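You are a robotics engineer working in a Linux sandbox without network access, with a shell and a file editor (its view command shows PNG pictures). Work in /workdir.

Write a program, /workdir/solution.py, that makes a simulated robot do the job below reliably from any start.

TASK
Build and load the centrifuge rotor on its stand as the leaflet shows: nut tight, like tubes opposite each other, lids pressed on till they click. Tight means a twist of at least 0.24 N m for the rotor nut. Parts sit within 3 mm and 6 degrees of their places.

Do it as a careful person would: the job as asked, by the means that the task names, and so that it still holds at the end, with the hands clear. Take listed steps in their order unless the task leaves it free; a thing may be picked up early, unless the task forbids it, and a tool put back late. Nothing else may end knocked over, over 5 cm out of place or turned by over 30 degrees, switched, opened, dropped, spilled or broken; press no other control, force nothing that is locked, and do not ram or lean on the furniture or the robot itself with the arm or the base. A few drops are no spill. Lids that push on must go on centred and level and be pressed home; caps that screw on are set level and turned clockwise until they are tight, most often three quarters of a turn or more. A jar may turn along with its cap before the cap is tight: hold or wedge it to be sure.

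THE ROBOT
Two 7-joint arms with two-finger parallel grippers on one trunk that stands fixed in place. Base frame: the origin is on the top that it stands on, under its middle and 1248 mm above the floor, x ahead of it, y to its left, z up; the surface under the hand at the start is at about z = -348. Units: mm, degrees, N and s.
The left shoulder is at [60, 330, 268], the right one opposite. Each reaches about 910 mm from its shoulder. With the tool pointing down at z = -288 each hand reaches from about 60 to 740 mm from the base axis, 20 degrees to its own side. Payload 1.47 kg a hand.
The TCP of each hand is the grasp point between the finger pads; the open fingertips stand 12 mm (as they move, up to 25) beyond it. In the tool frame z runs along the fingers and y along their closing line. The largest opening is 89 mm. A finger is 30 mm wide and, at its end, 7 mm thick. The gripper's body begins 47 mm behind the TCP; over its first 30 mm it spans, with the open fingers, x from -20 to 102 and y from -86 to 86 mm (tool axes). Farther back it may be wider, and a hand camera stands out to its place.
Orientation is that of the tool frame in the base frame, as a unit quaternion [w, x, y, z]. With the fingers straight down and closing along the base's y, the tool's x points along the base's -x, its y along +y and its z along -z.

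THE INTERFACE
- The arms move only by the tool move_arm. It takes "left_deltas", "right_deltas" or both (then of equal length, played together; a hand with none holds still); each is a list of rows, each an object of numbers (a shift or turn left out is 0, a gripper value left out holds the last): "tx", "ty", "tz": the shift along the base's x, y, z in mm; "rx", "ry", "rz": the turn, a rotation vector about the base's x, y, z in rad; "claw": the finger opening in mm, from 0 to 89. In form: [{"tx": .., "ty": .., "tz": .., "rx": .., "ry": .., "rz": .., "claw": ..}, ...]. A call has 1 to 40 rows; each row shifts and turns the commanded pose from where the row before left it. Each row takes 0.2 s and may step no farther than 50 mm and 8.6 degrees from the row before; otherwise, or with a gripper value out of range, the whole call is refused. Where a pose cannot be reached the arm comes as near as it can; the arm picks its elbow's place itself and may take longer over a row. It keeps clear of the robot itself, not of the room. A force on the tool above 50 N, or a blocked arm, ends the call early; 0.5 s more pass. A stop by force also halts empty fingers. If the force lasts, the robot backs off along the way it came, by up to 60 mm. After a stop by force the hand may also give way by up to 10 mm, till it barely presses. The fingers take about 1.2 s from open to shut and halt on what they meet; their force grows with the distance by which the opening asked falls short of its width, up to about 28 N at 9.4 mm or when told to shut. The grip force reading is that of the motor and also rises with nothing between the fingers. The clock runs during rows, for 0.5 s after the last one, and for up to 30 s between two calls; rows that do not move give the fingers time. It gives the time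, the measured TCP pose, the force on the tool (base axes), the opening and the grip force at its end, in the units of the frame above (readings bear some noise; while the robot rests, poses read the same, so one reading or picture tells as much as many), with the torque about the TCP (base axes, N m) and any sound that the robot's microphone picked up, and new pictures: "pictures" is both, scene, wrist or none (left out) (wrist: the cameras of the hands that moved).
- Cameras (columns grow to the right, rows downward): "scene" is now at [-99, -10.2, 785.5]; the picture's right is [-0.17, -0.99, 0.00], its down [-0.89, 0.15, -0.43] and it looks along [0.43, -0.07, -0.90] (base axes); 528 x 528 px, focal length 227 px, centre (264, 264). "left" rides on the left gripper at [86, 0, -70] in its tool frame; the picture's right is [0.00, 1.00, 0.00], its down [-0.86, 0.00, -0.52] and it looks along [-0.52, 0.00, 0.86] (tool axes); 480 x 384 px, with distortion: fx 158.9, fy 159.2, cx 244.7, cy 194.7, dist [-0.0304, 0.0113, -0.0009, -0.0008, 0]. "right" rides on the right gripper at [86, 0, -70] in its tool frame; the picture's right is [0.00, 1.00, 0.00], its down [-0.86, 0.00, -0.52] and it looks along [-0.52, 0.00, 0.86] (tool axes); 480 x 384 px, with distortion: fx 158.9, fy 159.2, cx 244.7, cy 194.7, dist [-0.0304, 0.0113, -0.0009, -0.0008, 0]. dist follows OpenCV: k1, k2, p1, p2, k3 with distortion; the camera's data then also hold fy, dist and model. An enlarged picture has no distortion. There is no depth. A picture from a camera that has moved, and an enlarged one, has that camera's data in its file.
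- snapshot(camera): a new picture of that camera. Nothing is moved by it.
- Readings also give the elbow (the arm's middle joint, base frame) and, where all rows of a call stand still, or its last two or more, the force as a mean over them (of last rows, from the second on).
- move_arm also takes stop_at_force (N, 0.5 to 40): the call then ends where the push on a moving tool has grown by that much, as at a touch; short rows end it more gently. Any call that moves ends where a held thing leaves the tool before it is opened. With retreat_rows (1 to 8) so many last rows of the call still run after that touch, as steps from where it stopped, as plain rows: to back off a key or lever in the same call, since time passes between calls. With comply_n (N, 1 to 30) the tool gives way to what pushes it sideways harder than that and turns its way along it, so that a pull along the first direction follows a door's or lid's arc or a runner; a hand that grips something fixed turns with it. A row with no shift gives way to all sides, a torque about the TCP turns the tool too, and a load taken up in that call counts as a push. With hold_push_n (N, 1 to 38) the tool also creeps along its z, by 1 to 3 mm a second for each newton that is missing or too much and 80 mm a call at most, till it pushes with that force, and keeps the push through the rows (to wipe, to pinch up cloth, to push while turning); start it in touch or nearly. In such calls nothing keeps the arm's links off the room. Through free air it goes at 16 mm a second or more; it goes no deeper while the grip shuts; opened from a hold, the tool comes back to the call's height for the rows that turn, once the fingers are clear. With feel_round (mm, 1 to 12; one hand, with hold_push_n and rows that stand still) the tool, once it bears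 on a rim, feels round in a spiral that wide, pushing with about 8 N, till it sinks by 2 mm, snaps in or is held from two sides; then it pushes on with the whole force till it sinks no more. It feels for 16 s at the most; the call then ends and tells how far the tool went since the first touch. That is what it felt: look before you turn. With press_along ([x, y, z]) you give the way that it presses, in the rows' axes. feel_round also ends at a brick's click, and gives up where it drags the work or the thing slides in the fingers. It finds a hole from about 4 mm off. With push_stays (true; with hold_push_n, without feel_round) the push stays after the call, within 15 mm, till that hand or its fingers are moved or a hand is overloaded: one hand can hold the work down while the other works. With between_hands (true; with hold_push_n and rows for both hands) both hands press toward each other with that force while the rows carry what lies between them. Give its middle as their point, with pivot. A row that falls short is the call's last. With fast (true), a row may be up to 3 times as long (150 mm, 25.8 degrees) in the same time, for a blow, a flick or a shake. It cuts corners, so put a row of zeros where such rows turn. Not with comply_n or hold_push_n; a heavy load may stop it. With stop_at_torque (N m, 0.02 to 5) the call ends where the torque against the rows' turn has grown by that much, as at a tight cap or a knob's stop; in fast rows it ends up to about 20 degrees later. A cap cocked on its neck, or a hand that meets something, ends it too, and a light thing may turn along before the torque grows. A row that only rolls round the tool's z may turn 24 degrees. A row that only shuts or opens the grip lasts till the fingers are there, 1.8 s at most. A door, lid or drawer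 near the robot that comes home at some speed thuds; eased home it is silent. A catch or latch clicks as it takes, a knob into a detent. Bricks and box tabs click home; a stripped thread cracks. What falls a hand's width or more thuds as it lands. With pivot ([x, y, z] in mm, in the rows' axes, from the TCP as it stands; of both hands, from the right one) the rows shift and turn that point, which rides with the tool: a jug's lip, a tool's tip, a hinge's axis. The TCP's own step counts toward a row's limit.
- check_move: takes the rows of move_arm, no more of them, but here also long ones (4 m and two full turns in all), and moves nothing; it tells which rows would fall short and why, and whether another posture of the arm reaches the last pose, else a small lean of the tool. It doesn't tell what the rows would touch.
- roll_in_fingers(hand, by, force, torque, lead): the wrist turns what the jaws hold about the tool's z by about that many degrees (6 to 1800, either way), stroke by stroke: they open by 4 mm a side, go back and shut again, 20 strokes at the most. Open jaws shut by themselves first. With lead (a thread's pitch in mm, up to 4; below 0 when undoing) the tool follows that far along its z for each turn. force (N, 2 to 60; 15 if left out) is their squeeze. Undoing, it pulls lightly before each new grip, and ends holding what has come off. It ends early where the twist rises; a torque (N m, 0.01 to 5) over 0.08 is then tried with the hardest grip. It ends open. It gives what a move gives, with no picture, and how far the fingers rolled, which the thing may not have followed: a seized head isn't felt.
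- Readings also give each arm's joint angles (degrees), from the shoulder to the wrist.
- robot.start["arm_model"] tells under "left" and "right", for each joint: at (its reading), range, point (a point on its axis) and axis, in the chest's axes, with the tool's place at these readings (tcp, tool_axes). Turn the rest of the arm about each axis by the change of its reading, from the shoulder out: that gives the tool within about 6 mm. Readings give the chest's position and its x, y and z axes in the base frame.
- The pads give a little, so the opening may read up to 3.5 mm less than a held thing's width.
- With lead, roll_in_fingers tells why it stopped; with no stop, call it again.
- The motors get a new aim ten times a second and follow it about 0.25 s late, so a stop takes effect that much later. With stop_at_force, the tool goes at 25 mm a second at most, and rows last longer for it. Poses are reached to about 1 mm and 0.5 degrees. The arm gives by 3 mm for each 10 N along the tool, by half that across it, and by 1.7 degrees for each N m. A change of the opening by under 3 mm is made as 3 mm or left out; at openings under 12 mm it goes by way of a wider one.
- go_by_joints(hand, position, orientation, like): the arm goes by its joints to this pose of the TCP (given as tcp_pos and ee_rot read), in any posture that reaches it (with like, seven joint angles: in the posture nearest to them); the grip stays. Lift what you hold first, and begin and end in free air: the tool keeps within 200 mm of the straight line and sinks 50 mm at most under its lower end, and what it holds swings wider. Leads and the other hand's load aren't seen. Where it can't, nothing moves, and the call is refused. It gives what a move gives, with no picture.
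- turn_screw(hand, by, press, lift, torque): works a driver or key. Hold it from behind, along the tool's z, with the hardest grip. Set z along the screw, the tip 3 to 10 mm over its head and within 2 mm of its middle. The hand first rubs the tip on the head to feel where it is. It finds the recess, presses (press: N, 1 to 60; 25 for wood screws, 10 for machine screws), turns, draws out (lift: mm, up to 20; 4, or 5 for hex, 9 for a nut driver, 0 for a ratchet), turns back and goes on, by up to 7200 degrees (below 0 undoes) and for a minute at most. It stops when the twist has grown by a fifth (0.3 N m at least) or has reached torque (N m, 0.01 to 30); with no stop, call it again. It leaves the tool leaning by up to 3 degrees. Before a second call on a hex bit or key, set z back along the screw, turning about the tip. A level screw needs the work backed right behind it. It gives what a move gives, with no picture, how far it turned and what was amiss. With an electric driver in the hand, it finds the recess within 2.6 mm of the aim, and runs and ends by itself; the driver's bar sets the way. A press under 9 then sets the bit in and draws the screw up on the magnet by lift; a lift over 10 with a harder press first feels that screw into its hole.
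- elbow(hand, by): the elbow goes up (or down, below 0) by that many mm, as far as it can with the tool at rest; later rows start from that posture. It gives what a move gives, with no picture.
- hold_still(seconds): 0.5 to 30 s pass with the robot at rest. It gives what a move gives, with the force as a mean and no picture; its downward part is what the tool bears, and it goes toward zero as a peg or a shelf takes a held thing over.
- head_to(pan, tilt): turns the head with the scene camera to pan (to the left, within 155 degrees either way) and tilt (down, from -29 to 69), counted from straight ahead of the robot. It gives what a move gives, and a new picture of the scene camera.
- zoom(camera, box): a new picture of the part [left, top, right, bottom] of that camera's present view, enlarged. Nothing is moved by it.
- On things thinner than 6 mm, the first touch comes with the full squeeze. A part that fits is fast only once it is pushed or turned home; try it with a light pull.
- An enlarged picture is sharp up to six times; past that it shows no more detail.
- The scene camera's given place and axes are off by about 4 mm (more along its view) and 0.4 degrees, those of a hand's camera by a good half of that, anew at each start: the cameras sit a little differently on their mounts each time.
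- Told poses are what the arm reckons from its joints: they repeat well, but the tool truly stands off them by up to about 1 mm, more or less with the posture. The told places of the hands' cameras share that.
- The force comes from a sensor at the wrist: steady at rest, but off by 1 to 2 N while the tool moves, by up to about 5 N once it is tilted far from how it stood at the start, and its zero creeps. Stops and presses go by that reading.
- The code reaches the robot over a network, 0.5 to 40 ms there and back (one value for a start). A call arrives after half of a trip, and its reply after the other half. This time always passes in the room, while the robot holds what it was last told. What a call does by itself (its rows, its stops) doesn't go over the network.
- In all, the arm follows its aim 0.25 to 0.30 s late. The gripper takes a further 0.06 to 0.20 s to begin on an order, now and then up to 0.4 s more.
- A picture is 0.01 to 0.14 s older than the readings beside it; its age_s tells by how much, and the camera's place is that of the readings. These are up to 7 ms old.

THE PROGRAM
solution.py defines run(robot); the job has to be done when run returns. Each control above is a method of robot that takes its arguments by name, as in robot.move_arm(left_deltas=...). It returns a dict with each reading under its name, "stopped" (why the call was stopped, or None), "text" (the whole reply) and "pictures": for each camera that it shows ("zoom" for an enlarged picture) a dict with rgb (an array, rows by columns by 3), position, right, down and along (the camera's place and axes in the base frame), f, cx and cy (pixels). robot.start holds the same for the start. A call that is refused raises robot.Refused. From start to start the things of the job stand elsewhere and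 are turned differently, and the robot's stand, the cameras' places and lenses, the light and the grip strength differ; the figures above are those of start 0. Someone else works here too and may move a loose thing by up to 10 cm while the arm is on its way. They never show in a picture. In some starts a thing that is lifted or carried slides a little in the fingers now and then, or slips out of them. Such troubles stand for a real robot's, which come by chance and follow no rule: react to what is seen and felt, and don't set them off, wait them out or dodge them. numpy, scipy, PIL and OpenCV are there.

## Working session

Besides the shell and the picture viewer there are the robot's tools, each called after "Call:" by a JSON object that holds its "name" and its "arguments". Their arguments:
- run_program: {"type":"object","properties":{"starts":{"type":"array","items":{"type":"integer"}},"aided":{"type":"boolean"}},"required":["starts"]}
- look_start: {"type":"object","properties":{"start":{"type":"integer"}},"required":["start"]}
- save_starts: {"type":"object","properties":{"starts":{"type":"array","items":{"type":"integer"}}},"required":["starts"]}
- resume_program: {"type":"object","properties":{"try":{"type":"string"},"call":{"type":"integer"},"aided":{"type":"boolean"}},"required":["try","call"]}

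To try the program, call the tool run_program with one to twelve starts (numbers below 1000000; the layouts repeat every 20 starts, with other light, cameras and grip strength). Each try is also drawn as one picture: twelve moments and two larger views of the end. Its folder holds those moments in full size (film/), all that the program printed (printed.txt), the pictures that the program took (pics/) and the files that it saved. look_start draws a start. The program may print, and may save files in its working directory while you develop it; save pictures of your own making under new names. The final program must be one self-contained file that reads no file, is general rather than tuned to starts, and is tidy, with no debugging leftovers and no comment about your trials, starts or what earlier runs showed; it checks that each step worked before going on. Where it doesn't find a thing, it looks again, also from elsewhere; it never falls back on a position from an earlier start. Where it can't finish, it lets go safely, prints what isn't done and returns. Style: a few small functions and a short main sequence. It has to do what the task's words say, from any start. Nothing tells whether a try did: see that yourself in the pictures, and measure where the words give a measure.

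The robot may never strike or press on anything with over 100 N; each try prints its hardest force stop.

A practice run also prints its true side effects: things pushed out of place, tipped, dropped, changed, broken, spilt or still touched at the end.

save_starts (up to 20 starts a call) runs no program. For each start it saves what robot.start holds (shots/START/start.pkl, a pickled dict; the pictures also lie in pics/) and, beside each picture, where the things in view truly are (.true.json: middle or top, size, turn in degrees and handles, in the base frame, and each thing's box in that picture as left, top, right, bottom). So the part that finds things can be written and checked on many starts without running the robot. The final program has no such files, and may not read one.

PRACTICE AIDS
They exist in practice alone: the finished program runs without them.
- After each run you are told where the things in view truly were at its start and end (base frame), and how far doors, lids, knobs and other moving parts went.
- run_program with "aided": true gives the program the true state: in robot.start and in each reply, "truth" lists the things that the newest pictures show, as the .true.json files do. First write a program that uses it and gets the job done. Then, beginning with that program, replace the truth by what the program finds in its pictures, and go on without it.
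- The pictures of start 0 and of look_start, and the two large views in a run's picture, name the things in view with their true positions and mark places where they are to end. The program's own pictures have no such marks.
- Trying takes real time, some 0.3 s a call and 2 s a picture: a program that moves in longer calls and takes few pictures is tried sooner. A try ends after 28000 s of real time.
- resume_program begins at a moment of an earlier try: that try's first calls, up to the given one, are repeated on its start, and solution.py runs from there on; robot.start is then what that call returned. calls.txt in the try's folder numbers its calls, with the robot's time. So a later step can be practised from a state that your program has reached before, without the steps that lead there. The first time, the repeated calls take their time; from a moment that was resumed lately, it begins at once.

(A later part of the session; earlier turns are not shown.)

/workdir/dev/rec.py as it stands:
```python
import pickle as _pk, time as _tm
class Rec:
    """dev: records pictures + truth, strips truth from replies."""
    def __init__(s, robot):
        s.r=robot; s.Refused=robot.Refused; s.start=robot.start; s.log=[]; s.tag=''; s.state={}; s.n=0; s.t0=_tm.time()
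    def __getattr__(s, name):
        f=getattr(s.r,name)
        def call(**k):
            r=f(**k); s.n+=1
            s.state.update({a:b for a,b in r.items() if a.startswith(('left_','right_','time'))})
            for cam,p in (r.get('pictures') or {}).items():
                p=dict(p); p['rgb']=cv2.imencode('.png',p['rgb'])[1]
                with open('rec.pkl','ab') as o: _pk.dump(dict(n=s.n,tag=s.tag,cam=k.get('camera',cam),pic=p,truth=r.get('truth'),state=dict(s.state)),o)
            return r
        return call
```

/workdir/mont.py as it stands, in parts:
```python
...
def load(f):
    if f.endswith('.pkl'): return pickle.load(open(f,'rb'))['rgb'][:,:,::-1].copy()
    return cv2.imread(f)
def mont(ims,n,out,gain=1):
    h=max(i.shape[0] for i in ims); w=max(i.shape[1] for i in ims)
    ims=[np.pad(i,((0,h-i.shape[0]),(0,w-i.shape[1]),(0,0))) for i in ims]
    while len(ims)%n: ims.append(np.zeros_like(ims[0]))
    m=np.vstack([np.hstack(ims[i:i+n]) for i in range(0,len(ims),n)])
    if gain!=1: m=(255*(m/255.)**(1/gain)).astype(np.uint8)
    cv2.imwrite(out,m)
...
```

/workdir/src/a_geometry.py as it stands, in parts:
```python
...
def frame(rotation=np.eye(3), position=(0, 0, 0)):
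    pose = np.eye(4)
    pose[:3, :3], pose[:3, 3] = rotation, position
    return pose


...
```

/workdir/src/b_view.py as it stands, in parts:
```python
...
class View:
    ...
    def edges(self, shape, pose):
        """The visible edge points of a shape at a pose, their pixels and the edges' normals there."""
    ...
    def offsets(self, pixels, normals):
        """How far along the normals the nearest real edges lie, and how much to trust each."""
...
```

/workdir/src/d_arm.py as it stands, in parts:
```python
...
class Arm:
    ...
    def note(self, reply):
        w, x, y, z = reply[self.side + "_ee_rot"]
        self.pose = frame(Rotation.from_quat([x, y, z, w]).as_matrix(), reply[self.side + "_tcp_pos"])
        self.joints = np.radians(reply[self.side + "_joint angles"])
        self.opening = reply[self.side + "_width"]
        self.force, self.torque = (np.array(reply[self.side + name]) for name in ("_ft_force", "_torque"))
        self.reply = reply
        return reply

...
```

```bash
cd /workdir
cat > dl.py <<'E'
import pickle, numpy as np, cv2, glob
from core import *
from mont import mont
np.set_printoptions(suppress=True,precision=2,linewidth=200)
def recs(d):
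    out=[]
    with open(d+'/rec.pkl','rb') as f:
        while True:
            try: r=pickle.load(f)
            except EOFError: break
            r['pic']['rgb']=cv2.imdecode(r['pic']['rgb'],1); out.append(r)
    return out
def draw(pic,view,items,gam=1.3):
    im=(255*(pic['rgb'][:,:,::-1]/255.)**(1/gam)).astype(np.uint8).copy()
    for sh,pose in items:
        _,px,n=view.edges(sh,pose)
        if len(px)==0: continue
        o,t=view.offsets(px,n)
        for p,g in zip(px,t*np.exp(-o**2/2)):
            im[int(round(p[1])),int(round(p[0]))]=(0,255,0) if g>.3 else (0,0,255)
    return im
def toolpose(r):
    s=r['cam']; w,x,y,z=r['state'][s+'_ee_rot']
    return frame(Rotation.from_quat([x,y,z,w]).as_matrix(),r['state'][s+'_tcp_pos'])
E
python3 -c "
from dl import *
R=recs('runs/011_start14')
print([(r['tag'],r['cam']) for r in R].__len__())
mont([r['pic']['rgb'][:,:,::-1] for r in R if r['tag']=='survey'],4,'view/a.png',1.2)
"
```

```text
37
```

View /workdir/view/a.png

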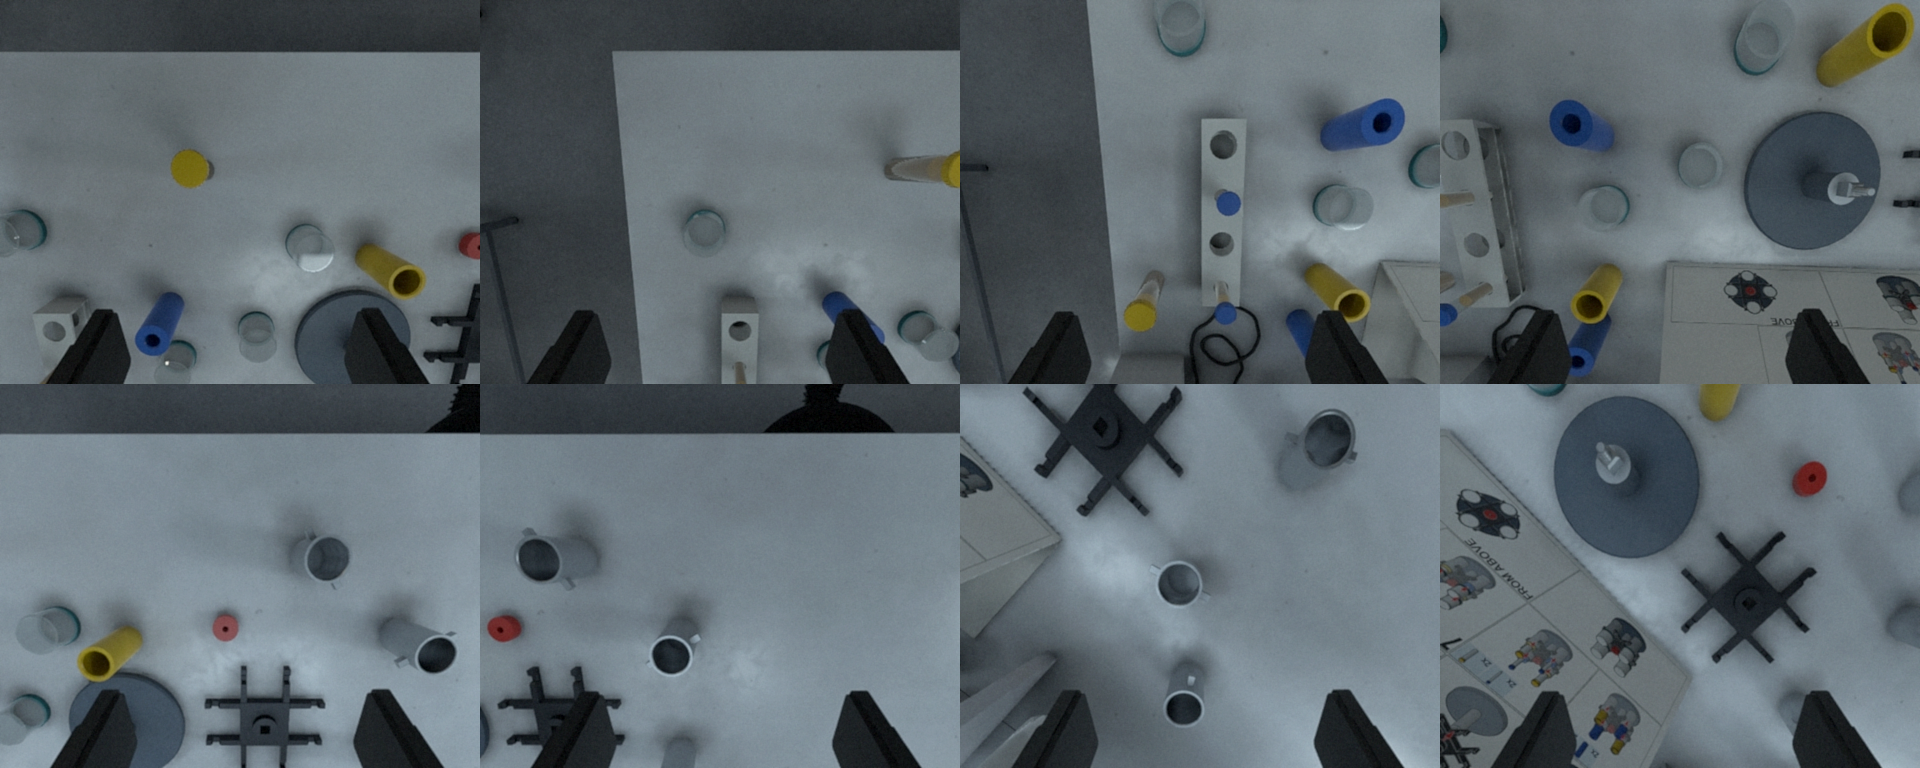

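```bash
cd /workdir && ls && cat build.py
```

```text
base.py
build.py
core.py
dev
dl.py
kin.py
meas.py
mont.py
pics
runs
shots
solution.py
src
start0
t_plan.py
view
import sys,glob
s=''.join(open(f).read() for f in sorted(glob.glob('/workdir/src/*.py')))
open('/workdir/core.py','w').write(s)
for f in sys.argv[1:]: s+='\n\n'+open(f).read()
open('/workdir/solution.py','w').write(s.rstrip('\n')+'\n')
```

```bash
cd /workdir && cat src/a_geometry.py src/b_view.py
```

```text
"""Builds and loads the swing-out centrifuge rotor: yoke, nut, buckets, adapters, tubes, lids.

Lengths are in mm. Poses are 4 x 4 matrices in the base frame. A part's frame has its origin in
the middle of the part's foot and its z along the part's axis.
"""
from dataclasses import dataclass
from functools import cache
from itertools import product

import cv2
import numpy as np
from scipy.ndimage import gaussian_filter1d, maximum_filter1d
from scipy.optimize import least_squares
from scipy.spatial.transform import Rotation

X, Y, Z = np.eye(3)


class Setback(Exception):
    """A step did not work out; it may be tried again."""


# ---------------------------------------------------------------- poses

def frame(rotation=np.eye(3), position=(0, 0, 0)):
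    pose = np.eye(4)
    pose[:3, :3], pose[:3, 3] = rotation, position
    return pose


def shift(x=0, y=0, z=0):
    return frame(position=(x, y, z))


def turn(axis, degrees):
    return frame(Rotation.from_rotvec(np.asarray(axis) * degrees, degrees=True).as_matrix())


def twist(values):
    """The pose made of a shift (three values) and a rotation vector in degrees (three more)."""
    return frame(Rotation.from_rotvec(values[3:], degrees=True).as_matrix(), values[:3])


def pointing_down(yaw, lean=0):
    """Tool axes with the camera toward `yaw`, leaning about the closing line."""
    return turn(Z, yaw) @ turn(X, 180) @ turn(Y, lean)


def apply(pose, points):
    return np.asarray(points, float) @ pose[:3, :3].T + pose[:3, 3]


def at(pose, position):
    return frame(pose[:3, :3], position)


def angle(a, b):
    return np.degrees(np.arccos(np.clip(a @ b, -1, 1)))


def apart(a, b):
    """Distance between two poses as seen from above."""
    return np.linalg.norm(a[:2, 3] - b[:2, 3])


inverse = np.linalg.inv


# ---------------------------------------------------------------- the parts' shapes

def cylinder(radius, foot, top):
    return np.array([-radius, -radius, foot, radius, radius, top, 1.0])


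def block(xs, ys, zs):
    return np.array([min(xs), min(ys), min(zs), max(xs), max(ys), max(zs), 0.0])


def yoke_solids():
    prongs = [((s * a, s * b), (t * 26.5, t * 35), (0, top))
              for s in (-1, 1) for t in (-1, 1) for a, b, top in ((36, 65.5, 16), (65.5, 77.5, 8), (77.5, 87, 16))]
    return [block((-36, 36), (-36, 36), (0, 16)), cylinder(18, 16, 28),
            *(block(x, y, z) for x, y, z in prongs), *(block(y, x, z) for x, y, z in prongs)]


def finger_solids(opening):
    tip, pad = finger_reach(opening), opening / 2
    fingers = [block((-17, 17), (s * (pad - 1), s * (pad + thick)), (-50, tip - back))
               for s in (-1, 1) for thick, back in ((9, -1), (17, 8), (48, 38))]
    return [*fingers, block((-30, 30), (-55, 55), (-150, -46))]


@dataclass(eq=False)
class Shape:
    """A kind of part: what it looks like and how it is held."""
    name: str
    height: float
    radius: float
    solids: list
    clear: list = ()
    rings: list = ()
    paint: list = ()
    symmetry: float = 0
    width: float = 0
    hold: float = 0


STAND = Shape("stand", 128, 85, [cylinder(85, 0, 10), cylinder(16, 10, 84), block((-7, 7), (-7, 7), (84, 106)),
                                 cylinder(4, 110, 128)], symmetry=90)
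YOKE = Shape("yoke", 28, 94, yoke_solids(), paint=[("dark", 0, 34, 16)], symmetry=90, width=72, hold=3)
NUT = Shape("nut", 20, 17, [cylinder(17, 0, 20)], rings=[(4.2, 20)], paint=[("red", 6, 15, 20)], width=34, hold=4)
BUCKET = Shape("bucket", 88, 24, [cylinder(24, 0, 88), block((-4, 4), (24, 36), (64, 72)),
                                  block((-4, 4), (-24, -36), (64, 72))],
               rings=[(21.5, 88)], paint=[("dark", 0, 19, 88)], symmetry=180, width=48, hold=74.5)
SLIM_ADAPTER = Shape("slim adapter", 96, 20, [cylinder(20, 0, 96)], rings=[(10.2, 96), (8.7, 94.5)],
                     paint=[("blue", 11, 18, 96)], width=40, hold=86.5)
WIDE_ADAPTER = Shape("wide adapter", 96, 20, [cylinder(20, 0, 96)], rings=[(16.2, 96), (14.7, 94.5)],
                     paint=[("yellow", 0, 18, 96)], width=40, hold=86.5)
SLIM_TUBE = Shape("slim tube", 119, 11, [cylinder(11, 108, 119)], clear=[cylinder(8, 22, 108)],
                  paint=[("blue", 0, 9, 119)], width=22, hold=103)
WIDE_TUBE = Shape("wide tube", 115, 17, [cylinder(17, 104, 115)], clear=[cylinder(14, 0, 104)],
                  paint=[("yellow", 0, 15, 115)], width=34, hold=99)
LID = Shape("lid", 53, 27, [], clear=[cylinder(27, 0, 6), cylinder(25.5, 6, 53)], rings=[(22.5, 6)],
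            paint=[("teal", 24, 27, 3)], width=51, hold=28)


def line(start, end, spacing=3):
    start, end = np.array(start, float), np.array(end, float)
    count = int(np.linalg.norm(end - start) / spacing) + 1
    points = start + (np.arange(count)[:, None] + 0.5) / count * (end - start)
    return np.hstack([points, np.tile((end - start) / np.linalg.norm(end - start), (count, 1))])


def ring(radius, height):
    a = np.linspace(0, 2 * np.pi, int(np.clip(2.5 * radius, 20, 100)), endpoint=False)
    return np.column_stack([radius * np.cos(a), radius * np.sin(a), height + 0 * a, -np.sin(a), np.cos(a), 0 * a])


@cache
def creases(shape):
    """Points (and directions) along the edges that don't depend on where the shape is seen from."""
    found = [ring(*r) for r in shape.rings]
    for solid in (*shape.solids, *shape.clear):
        if solid[6]:
            found += [ring(solid[3], solid[2]), ring(solid[3], solid[5])]
        else:
            corners = list(product(*solid[:6].reshape(2, 3).T))
            found += [line(corners[i], corners[i | bit], 4) for i in range(8) for bit in (1, 2, 4) if not i & bit]
    return np.vstack(found)


def outline(shape, eye):
    """All edges of a shape as seen from `eye`, in the shape's frame."""
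    found, bearing = [creases(shape)], np.arctan2(eye[1], eye[0])
    for solid in (*shape.solids, *shape.clear):
        radius = solid[3]
        if solid[6] and np.hypot(*eye[:2]) > radius:
            for a in bearing + np.arccos(radius / np.hypot(*eye[:2])) * np.array([-1, 1]):
                x, y = radius * np.cos(a), radius * np.sin(a)
                found.append(line((x, y, solid[2]), (x, y, solid[5])))
    return np.vstack(found)


def hidden(points, eye, solids):
    """Which points have one of the solids between them and the eye."""
    if not len(solids):
        return np.zeros(len(points), bool)
    solids, way = np.array(solids)[:, None], eye - points
    way = way / np.linalg.norm(way, axis=1, keepdims=True) + 1e-9
    a, b = (solids[..., :3] - points) / way, (solids[..., 3:6] - points) / way
    enter, leave = np.minimum(a, b).max(2).clip(0), np.maximum(a, b).min(2)
    flat = (way[:, :2] ** 2).sum(1)
    nearest = -(points[:, :2] * way[:, :2]).sum(1) / flat
    half = np.sqrt((nearest ** 2 - ((points[:, :2] ** 2).sum(1) - solids[..., 3] ** 2) / flat).clip(0))
    half = np.where(solids[..., 6], half, np.inf)
    return (np.minimum(leave, nearest + half) - np.maximum(enter, nearest - half) > 1).any(0)


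# ---------------------------------------------------------------- pictures

def camera_pose(picture):
    return frame(np.column_stack([picture[name] for name in ("right", "down", "along")]), picture["position"])


def zoom_box(camera, lens, size, point, radius):
    """The part of a camera's view that shows what lies within `radius` of the point."""
    (f, cx, cy), (x, y, z) = lens, apply(inverse(camera), point)
    half = np.array(size) / size[1] * np.clip(f * radius / z, size[1] / 12, size[1] / 2)
    middle = np.clip([cx + f * x / z, cy + f * y / z], half, size - half)
    return [*(middle - half).tolist(), *(middle + half).tolist()]


def sample(image, pixels):
    pixels = pixels.astype(np.float32)
    return cv2.remap(image, pixels[..., 0], pixels[..., 1], cv2.INTER_LINEAR, borderMode=cv2.BORDER_REPLICATE)


class View:
    """An undistorted picture, its camera, and the solids known to stand in the line of sight."""

    def __init__(self, picture, correction=np.eye(4)):
        self.told = camera_pose(picture)
        self.pose = self.told @ correction
        self.f, self.centre = picture["f"], np.array([picture["cx"], picture["cy"]]) - 0.5
        self.size = np.array(picture["rgb"].shape[1::-1])
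        self.tone = np.log(cv2.GaussianBlur(picture["rgb"].astype(np.float32), (0, 0), 0.8) + 12)
        steps = np.linalg.norm(self.tone[:, 2:] - self.tone[:, :-2], axis=2) / 2
        self.noise = max(0.004, 1.3 * np.median(steps))
        self.blockers = []

    def project(self, points):
        local = apply(inverse(self.pose), points)
        return self.centre + self.f * local[..., :2] / local[..., 2:].clip(1)

    def within(self, pixels):
        return ((pixels > 3) & (pixels < self.size - 4)).all(-1)

    def shows(self, points):
        seen = self.within(self.project(points))
        for pose, solids in self.blockers:
            back = inverse(pose)
            seen &= ~hidden(apply(back, points), apply(back, self.pose[:3, 3]), solids)
        return seen

    def edges(self, shape, pose):
        """The visible edge points of a shape at a pose, their pixels and the edges' normals there."""
        eye = apply(inverse(pose), self.pose[:3, 3])
        edges = outline(shape, eye)
        edges = edges[~hidden(edges[:, :3], eye, shape.solids)]
        edges = edges[self.shows(apply(pose, edges[:, :3]))]
        points = apply(pose, edges[:, :3])
        pixels = self.project(points)
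        along = self.project(apply(pose, edges[:, :3] + 0.1 * edges[:, 3:])) - pixels
        return points, pixels, along[:, ::-1] * [1, -1] / (np.linalg.norm(along, axis=1, keepdims=True) + 1e-9)

    def contrast(self, pixels, normals, reach):
        """Edge strength at each pixel offset from -reach to reach along the normals."""
        lines = pixels[:, None] + np.arange(-reach - 1, reach + 2)[:, None] * normals[:, None]
        along = (normals[:, ::-1] * [1, -1])[:, None]
        tone = sum(sample(self.tone, lines + k * along) for k in (-2, 0, 2)) / 3
        return np.linalg.norm(tone[:, 2:] - tone[:, :-2], axis=2) / 2

    def ridges(self, pixels, normals, reach):
        """As `contrast`, but from 0 to 1 and only where the strength peaks."""
        strength = self.contrast(pixels, normals, reach + 3)
        peak = (strength[:, 3:-3] - (strength[:, :-6] + strength[:, 6:]) / 4 - 0.5 * self.noise).clip(0)
        return peak / (peak + 1.5 * self.noise) * (strength[:, 3:-3] / maximum_filter1d(strength + 1e-9, 3)[:, 3:-3]) ** 2

    def offsets(self, pixels, normals):
        """How far along the normals the nearest real edges lie, and how much to trust each."""
        strength = self.contrast(pixels, normals, 3)
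        before, here, after = strength[:, :-2], strength[:, 1:-1], strength[:, 2:]
        trust = ((here >= before) & (here > after)) * (1 - 1.5 * self.noise / (here + 1e-9)).clip(0)
        fine = np.arange(-2, 3) + (after - before) / (4 * here - 2 * before - 2 * after).clip(1e-9)
        best = np.arange(len(pixels)), (trust / (1 + fine ** 2)).argmax(1)
        return fine[best].clip(-3, 3), trust[best]

    def support(self, shape, pose):
        """The share of a shape's visible edges that the picture bears out, and their number."""
        _, pixels, normals = self.edges(shape, pose)
        if len(pixels) < 12:
            return 0, 0
        offsets, trust = self.offsets(pixels, normals)
        return (trust * np.exp(-offsets ** 2 / 2)).mean(), len(pixels)

    def fit(self, shape, pose, spread, pivot=None):
        """Moves a shape onto its edges in the picture.

        `spread` bounds the search: three shifts and three turns, in the axes of the frame `pivot`.
        """
        pivot = shift(*pose[:3, 3]) if pivot is None else pivot
        spread, moved = np.array(spread, float), np.zeros(6)

        def placed(values):
            return pivot @ twist(values * spread) @ inverse(pivot) @ pose

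        for scale in (1, 0.3, 0, 0, 0):
            now = placed(moved)
            points, pixels, normals = self.edges(shape, now)
            if len(points) < 12:
                break
            nudged = [apply(placed(moved + 0.01 * unit) @ inverse(now), points) for unit in np.eye(6)]
            rates = np.array([((self.project(p) - pixels) * normals).sum(1) / 0.01 for p in nudged])
            if scale:
                moved += scale * self.search(pixels, normals, scale * rates)
            else:
                offsets, trust = self.offsets(pixels, normals)
                weighted = rates * trust / (1 + (offsets / 0.7) ** 2)
                moved += np.linalg.solve(weighted @ rates.T + 4 * np.eye(6), weighted @ offsets - 4 * moved)
        return placed(moved)

    def search(self, pixels, normals, rates):
        """The mix of motions (each from -1 to 1) that brings the most points onto edges."""
        reach = int(min(np.linalg.norm(rates, axis=0).max() * 1.3, 90)) + 3
        ridges, rows = self.ridges(pixels, normals, reach), np.arange(len(pixels))
        random = np.random.default_rng(0)
        best, width = np.zeros((1, 6)), 1
        for slack in (1 + reach // 14, 1 + reach // 28, 1, 0):
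            eased = gaussian_filter1d(maximum_filter1d(ridges, 2 * slack + 1), 0.5 + slack / 2)
            tries = np.vstack([best, best[np.arange(1500) % len(best)] + random.uniform(-width, width, (1500, 6))])
            tries *= np.abs(rates).max(1) > 1e-6
            scores = eased[rows, (tries @ rates + reach + 0.5).astype(int).clip(0, 2 * reach)].mean(1)
            best, width = tries[np.argsort(0.02 * (tries ** 2).sum(1) - scores)[:20]], width * 0.3
        return best[0]

    def best_turn(self, shape, pose):
        """The pose, turned about its axis to where the edges fit best."""
        def evidence(turned):
            share, count = self.support(shape, turned)
            return (share - 0.15) * count
        return max((pose @ turn(Z, a) for a in np.arange(0, shape.symmetry, 2.5)), key=evidence)
```

```bash
cd /workdir && cat src/d_arm.py dev/rec.py dev/collect.py dl.py
```

```text
# ---------------------------------------------------------------- the arms

OPEN = 89
TRAVEL_HEIGHT = 295


def finger_reach(opening):
    """How far the fingertips stand beyond the TCP; the fingers swing on links."""
    return np.sqrt(57 ** 2 - (opening / 2 - 7) ** 2) - 32


def hand_spheres(opening):
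    """Spheres (x, y, z, radius) in the tool frame that cover the hand."""
    tip, pad = finger_reach(opening), opening / 2
    half = [(x, pad + 3.5, tip - 4.5, 4.5) for x in (-11, 0, 11)]
    half += [(x, pad + 7, tip - z, 9) for x in (-7, 7) for z in (17, 29, 41)]
    half += [(0, pad + 22, tip - 56, 13), (0, pad + 34, tip - 70, 13), (0, 20, -100, 35)]
    half += [(x, y, -62, 15) for x in (-16, 16) for y in (12, 38)]
    middle = [(90, 0, -82, 22), (55, 0, -105, 14), (-40, 0, -92, 22), (-40, 0, -114, 22)]
    wrist = [(0, 0, -z, 42) for z in (150, 190, 230, 265)]
    return np.array(half + [(x, -y, z, r) for x, y, z, r in half] + middle + wrist)


@dataclass
class Room:
    """The bench, the shelf beside it and the robot's own columns."""
    bench: float
    edge: float
    free_side: int
    shelf_top: float
    columns: list

    def gaps(self, centres, radii, posts=()):
        """Clearance of sphere sets from the shelf and from upright posts (x, y, radius, top)."""
        def from_corner(beside, above):
            return np.hypot(beside.clip(0), above.clip(0)) + np.maximum(beside, above).clip(max=0)
        x, y, z = np.moveaxis(centres, -1, 0)
        found = [from_corner(self.free_side * (x - self.edge), z - self.shelf_top)]
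        found += [from_corner(np.hypot(x - px, y - py) - r, z - top) for px, py, r, top in posts]
        return (np.array(found) - radii).min(-1)


class Chain:
    """Kinematics of one arm, for many postures (rows of joint angles in radians) at once."""

    def __init__(self, start, side):
        model = start["arm_model"][side]
        chest = frame(np.array(start["chest axes"]).T, start["chest position"])
        self.zero, self.limits = np.radians(model["at"]), np.radians(model["range"]).T
        self.points = apply(chest, model["point"])
        axes = np.array(model["axis"]) @ chest[:3, :3].T
        self.axes = axes / np.linalg.norm(axes, axis=1, keepdims=True)
        self.tool = chest @ frame(np.array(model["tool_axes"]).T, model["tcp"])

    def forward(self, joints):
        """Tool poses, and a point and a direction for each joint's axis."""
        pose = np.tile(np.eye(4), (len(joints), 1, 1))
        points, axes = [], []
        for point, axis, change in zip(self.points, self.axes, (joints - self.zero).T):
            points.append(pose[:, :3, :3] @ point + pose[:, :3, 3])
            axes.append(pose[:, :3, :3] @ axis)
            cross, change = np.cross(np.eye(3), axis), change[:, None, None]
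            pose[:, :3, :3] @= np.eye(3) + np.sin(change) * cross + (1 - np.cos(change)) * (cross @ cross)
            pose[:, :3, 3] = points[-1] - pose[:, :3, :3] @ point
        return pose @ self.tool, np.stack(points, 1), np.stack(axes, 1)

    def solve(self, poses, joints):
        """Postures near `joints` for the poses, and which of them reach."""
        joints = np.array(joints, float)
        poses = np.broadcast_to(poses, (len(joints), 4, 4))
        todo = np.arange(len(joints))
        for _ in range(30):
            tool, points, axes = self.forward(joints[todo])
            off = Rotation.from_matrix(poses[todo, :3, :3] @ tool[:, :3, :3].transpose(0, 2, 1))
            miss = np.hstack([poses[todo, :3, 3] - tool[:, :3, 3], 300 * off.as_rotvec()])
            rates = np.concatenate([np.cross(axes, tool[:, None, :3, 3] - points), 300 * axes], 2)
            square = rates.transpose(0, 2, 1) @ rates + 100 * np.eye(6)
            step = (rates @ np.linalg.solve(square, miss[..., None]))[..., 0]
            step /= np.maximum(1, np.abs(step).max(1, keepdims=True) / 0.4)
            joints[todo] = np.clip(joints[todo] + step, self.limits[0] + 0.1, self.limits[1] - 0.1)
            todo = todo[np.abs(miss).max(1) > 1]
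            if not len(todo):
                break
        return joints, ~np.isin(np.arange(len(joints)), todo)

    def seeds(self, pose):
        """Elbow-up postures toward the pose, with the forearm rolled by various amounts."""
        first, last = self.axes[0, 2], self.forward(np.zeros((1, 7)))[2][0, 6, 2]
        way = pose[:2, 3] - self.points[0, :2]
        heading = np.arctan2(way[1], way[0])
        roll = np.radians([0, 80, -80, 155, -155])
        seeds = np.tile(np.radians([0., 35, 0, 125, 0, 20, 0]), (len(roll), 1))
        seeds[:, 0], seeds[:, 4] = heading * np.sign(first), roll
        yaw = np.arctan2(pose[1, 0], pose[0, 0])
        seeds[:, 6] = (np.sign(last) * (yaw - heading) - roll + np.pi) % (2 * np.pi) - np.pi
        return seeds

    def forearm_spheres(self, joints):
        _, points, axes = self.forward(joints)
        wrist, across = points[:, 5], axes[:, 5]
        back = axes[:, 4] * np.sign(((points[:, 3] - wrist) * axes[:, 4]).sum(1))[:, None]
        return np.stack([wrist + a * across + b * back for a, b in FOREARM[:, :2]], 1), FOREARM[:, 2]

    def strain(self, joints):
        """How awkward postures are: near the joints' ends, stretched out or far from the arm's plane."""
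        room = np.minimum(joints - self.limits[0], self.limits[1] - joints)
        stretched = (np.radians(50) - joints[:, 3]).clip(0)
        return (60 * (0.35 - room).clip(0) ** 2).sum(1) + 60 * stretched ** 2 + joints[:, 2::2] ** 2 @ [1, 0.25, 0.1]


FOREARM = np.array([(-30, 0, 50), (30, 0, 50), (-25, 60, 48), (25, 60, 48), (0, 130, 55), (0, 200, 55)], float)


class Arm:
    def __init__(self, robot, side):
        self.robot, self.side, self.chain = robot, side, Chain(robot.start, side)
        self.room = self.held = None
        self.note(robot.start)
        picture = robot.start["pictures"][side]
        self.mount = inverse(self.pose) @ camera_pose(picture)
        self.lens, self.size = (picture["f"], picture["cx"], picture["cy"]), picture["rgb"].shape[1::-1]
        self.correction = np.eye(4)

    def note(self, reply):
        w, x, y, z = reply[self.side + "_ee_rot"]
        self.pose = frame(Rotation.from_quat([x, y, z, w]).as_matrix(), reply[self.side + "_tcp_pos"])
        self.joints = np.radians(reply[self.side + "_joint angles"])
        self.opening = reply[self.side + "_width"]
        self.force, self.torque = (np.array(reply[self.side + name]) for name in ("_ft_force", "_torque"))
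        self.reply = reply
        return reply

    def rows(self, rows, **options):
        return self.note(self.robot.move_arm(**{self.side + "_deltas": rows}, **options))

    def move(self, pose, step=35, **options):
        """Goes straight to the pose. Returns why it stopped short, or None."""
        way = pose[:3, 3] - self.pose[:3, 3]
        spin = Rotation.from_matrix(pose[:3, :3] @ self.pose[:3, :3].T).as_rotvec()
        count = int(max(np.linalg.norm(way) / step, np.linalg.norm(spin) / 0.12)) + 1
        row = dict(zip(("tx", "ty", "tz", "rx", "ry", "rz"), (np.r_[way, spin] / count).tolist()))
        for done in range(0, count, 40):
            if self.rows([row] * min(40, count - done), **options)["stopped"]:
                return self.reply["stopped"]

    def claw(self, opening):
        self.rows([{"claw": float(min(opening, OPEN))}, {}])

    def rise(self, height=TRAVEL_HEIGHT):
        missing = self.room.bench + height - self.pose[2, 3]
        if missing > 5:
            self.move(shift(z=missing) @ self.pose)

    def look(self, point, radius):
        """An enlarged picture of what lies within `radius` of the point."""
        box = zoom_box(self.pose @ self.mount, self.lens, self.size, point, radius)
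        view = View(self.robot.zoom(camera=self.side, box=box)["pictures"]["zoom"], self.correction)
        view.blockers = [(self.pose, finger_solids(self.opening))]
        return view

    def clearance(self, joints):
        """Room between the shelf and the hand or forearm, for each posture."""
        tools, hand = self.chain.forward(joints)[0], hand_spheres(OPEN)
        centres = hand[:, :3] @ tools[:, :3, :3].transpose(0, 2, 1) + tools[:, None, :3, 3]
        return np.minimum(self.room.gaps(centres, hand[:, 3], self.room.columns).min(0),
                          self.room.gaps(*self.chain.forearm_spheres(joints))[0] - 8)

    def postures(self, poses):
        """For each pose, several postures and their costs."""
        seeds = np.array([[self.joints, *self.chain.seeds(pose)] for pose in poses])
        joints, reached = self.chain.solve(np.repeat(poses, seeds.shape[1], 0), seeds.reshape(-1, 7))
        gap = self.clearance(joints)
        cost = self.chain.strain(joints) + ((30 - gap).clip(0) / 8) ** 2
        cost += 0.1 * ((joints - self.joints) ** 2).sum(1)
        return joints.reshape(seeds.shape), np.where(reached & (gap > 0), cost, np.inf).reshape(seeds.shape[:2])

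    def leg(self, start, end):
        """Postures from one posture to another with the TCP on a straight line, or None."""
        ends = self.chain.forward(np.array([start, end]))[0]
        count = int(np.abs(end - start).max() / 0.15) + 2
        share = np.linspace(0, 1, count)[:, None]
        joints = start + share * (end - start)
        poses = self.chain.forward(joints)[0]
        poses[:, :3, 3] = ends[0, :3, 3] + share * (ends[1, :3, 3] - ends[0, :3, 3])
        along = ends[0, :3, 2] + share * (ends[1, :3, 2] - ends[0, :3, 2])
        level = np.cross(poses[:, :3, 2], along / np.linalg.norm(along, axis=1, keepdims=True))
        poses[:, :3, :3] = Rotation.from_rotvec(level).as_matrix() @ poses[:, :3, :3]
        joints, reached = self.chain.solve(poses, joints)
        gaps = self.clearance(joints)
        smooth = np.abs(np.diff(joints, axis=0)).max() < 0.5
        return joints if reached.all() and smooth and gaps.min() > min(12, gaps[0] - 2, gaps[-1] - 2) else None

    def routes(self, goal):
        """Ways to the posture `goal`: the direct one, then ones that keep away from the shelf."""
        yield self.leg(self.joints, goal)
        ends = self.chain.forward(np.array([self.joints, goal]))[0]
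        for lift in (0, 110):
            out = ends.copy()
            depth = self.room.free_side * (out[:, 0, 3] - self.room.edge)
            out[:, 0, 3] = self.room.edge + self.room.free_side * depth.clip(220, 300)
            out[:, 2, 3] += lift
            stops, reached = self.chain.solve(out, [self.joints, goal])
            stops = [self.joints, *stops, goal]
            legs = [self.leg(a, b) for a, b in zip(stops, stops[1:])]
            yield np.vstack(legs) if reached.all() and all(leg is not None for leg in legs) else None

    def follow(self, route, pose):
        """Runs along the route in joint moves that are short enough to stay on it."""
        for joints, following in zip(route, [*route[1:], None]):
            if following is not None and (np.abs(following - self.joints) * ([1] * 6 + [0.4])).max() < 0.6:
                continue
            goal = pose if following is None else self.chain.forward(joints[None])[0][0]
            x, y, z, w = Rotation.from_matrix(goal[:3, :3]).as_quat().tolist()
            reply = self.robot.go_by_joints(hand=self.side, position=goal[:3, 3].tolist(),
                                            orientation=[w, x, y, z], like=np.degrees(joints).tolist())
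            if self.note(reply)["stopped"]:
                raise Setback(f"the {self.side} arm was stopped on its way: {reply['stopped']}")

    def travel(self, pose):
        """Goes over everything to a place above the pose, in a posture that can go down to it."""
        self.rise()
        above = at(pose, [*pose[:2, 3], max(pose[2, 3], self.room.bench + TRAVEL_HEIGHT)])
        (options,), (costs,) = self.postures([pose])
        for goal in options[np.argsort(costs)][:np.isfinite(costs).sum()]:
            for share in (0.25, 0.5, 0.75, 1):
                between = at(pose, pose[:3, 3] + share * (above[:3, 3] - pose[:3, 3]))
                (goal,), (reached,) = self.chain.solve(between, [goal])
            for route in self.routes(goal) if reached else ():
                try:
                    if route is not None:
                        return self.follow(route, above)
                except self.robot.Refused:
                    break
        raise Setback(f"the {self.side} arm finds no way to {pose[:3, 3].round()}")

    def aim(self, point, distance, yaws, lean=0):
        """The easiest of some tool poses from which the camera looks at the point."""
        poses = [pointing_down(yaw, lean) for yaw in yaws]
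        poses = [at(pose, point - apply(pose @ self.mount, distance * Z)) for pose in poses]
        costs = self.postures(poses)[1].min(1) + 0.2 * np.arange(len(poses))
        return poses[np.argmin(costs)]


import pickle as _pk, time as _tm
class Rec:
    """dev: records pictures + truth, strips truth from replies."""
    def __init__(s, robot):
        s.r=robot; s.Refused=robot.Refused; s.start=robot.start; s.log=[]; s.tag=''; s.state={}; s.n=0; s.t0=_tm.time()
    def __getattr__(s, name):
        f=getattr(s.r,name)
        def call(**k):
            r=f(**k); s.n+=1
            s.state.update({a:b for a,b in r.items() if a.startswith(('left_','right_','time'))})
            for cam,p in (r.get('pictures') or {}).items():
                p=dict(p); p['rgb']=cv2.imencode('.png',p['rgb'])[1]
                with open('rec.pkl','ab') as o: _pk.dump(dict(n=s.n,tag=s.tag,cam=k.get('camera',cam),pic=p,truth=r.get('truth'),state=dict(s.state)),o)
            return r
        return call
def run(robot):
    robot=Rec(robot); th=robot.start['truth']; S=[t for t in th if 'stand' in t['name']][0]; T=S['foot_top_z'][0]; S=np.array([*S['centre'][:2],T])
    cols=[(60,330,55,330),(60,-330,55,330),(0,0,45,900)]
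    room=Room(T,512,-1,400,cols) if T>-100 else Room(T,187 if S[0]>518 else 137,1,0,cols)
    arms=[Arm(robot,s) for s in ('left','right')]; out=0 if room.free_side>0 else 180
    p=robot.start['pictures']['scene']; robot.tag='scene'
    robot.zoom(camera='scene',box=zoom_box(camera_pose(p),(p['f'],p['cx'],p['cy']),np.array([528,528]),S+40*Z,150))
    for a in arms: a.room=room
    def park(a):
        sg=1 if a.side=='left' else -1
        a.travel(at(pointing_down(out+(0 if out==0 else -sg*90)),[room.edge+room.free_side*(300 if out==0 else 170),sg*(480 if out==0 else 520),T+380]))
    for a in arms: park(a)
    for a in arms:
        sg=1 if a.side=='left' else -1
        for k,(yaw,lean,d,off) in enumerate([(0,0,190,(0,0)),(-85,0,210,(0,0)),(85,0,210,(0,0)),(40,-18,200,(0,0)),(-40,18,230,(0,0)),(0,0,300,(0,0)),(20,0,190,(-55,0)),(-20,0,200,(0,90)),(-20,0,200,(0,-90))]):
            try:
                P=a.aim(S+90*Z,d,[out+yaw,out+yaw+20,out+yaw-20,out+yaw+180],lean); P=shift(*(pointing_down(out+yaw)[:3,:2]@off))@P
                a.travel(P); a.move(P); a.rows([{}]); robot.tag='cal'; a.look(S+95*Z,50 if k else 110)
            except Setback as e: print(k,e)
        for dx,dy in ((400,170),(400,440),(170,440),(170,170)):
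            try:
                X_=np.array([room.edge+room.free_side*dx,S[1]+sg*dy,T+50])
                P=a.aim(X_,350,[out,out+sg*45,out-sg*45,out+sg*90,out-sg*90,out+180],15); a.travel(P); a.move(P); robot.tag='survey'; a.look(apply(P@a.mount,[0,-75,350]),230)
            except Setback as e: print(dx,dy,e)
        mine=[t for t in th if (t['centre'][1]-S[1])*sg>50 and abs(t['centre'][0]-room.edge)>90]
        seen=[]
        for t in mine:
            if seen.count(t['name'])>=(4 if 'rotor bucket' in t['name'] else 1): continue
            seen.append(t['name'])
            try:
                Ps=[at(pointing_down(out+y),[*t['centre'][:2],T+175]) for y in np.random.uniform(-90,90,5)]
                P=Ps[np.argmin(a.postures(Ps)[1].min(1))]
                a.travel(P); a.move(P); robot.tag='close'; a.look(np.array(t['centre']),100)
            except Setback as e: print(t['name'],e)
        park(a)
    print('real',_tm.time()-robot.t0)
import pickle, numpy as np, cv2, glob
from core import *
from mont import mont
np.set_printoptions(suppress=True,precision=2,linewidth=200)
def recs(d):
    out=[]
    with open(d+'/rec.pkl','rb') as f:
        while True:
            try: r=pickle.load(f)
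            except EOFError: break
            r['pic']['rgb']=cv2.imdecode(r['pic']['rgb'],1); out.append(r)
    return out
def draw(pic,view,items,gam=1.3):
    im=(255*(pic['rgb'][:,:,::-1]/255.)**(1/gam)).astype(np.uint8).copy()
    for sh,pose in items:
        _,px,n=view.edges(sh,pose)
        if len(px)==0: continue
        o,t=view.offsets(px,n)
        for p,g in zip(px,t*np.exp(-o**2/2)):
            im[int(round(p[1])),int(round(p[0]))]=(0,255,0) if g>.3 else (0,0,255)
    return im
def toolpose(r):
    s=r['cam']; w,x,y,z=r['state'][s+'_ee_rot']
    return frame(Rotation.from_quat([x,y,z,w]).as_matrix(),r['state'][s+'_tcp_pos'])
```

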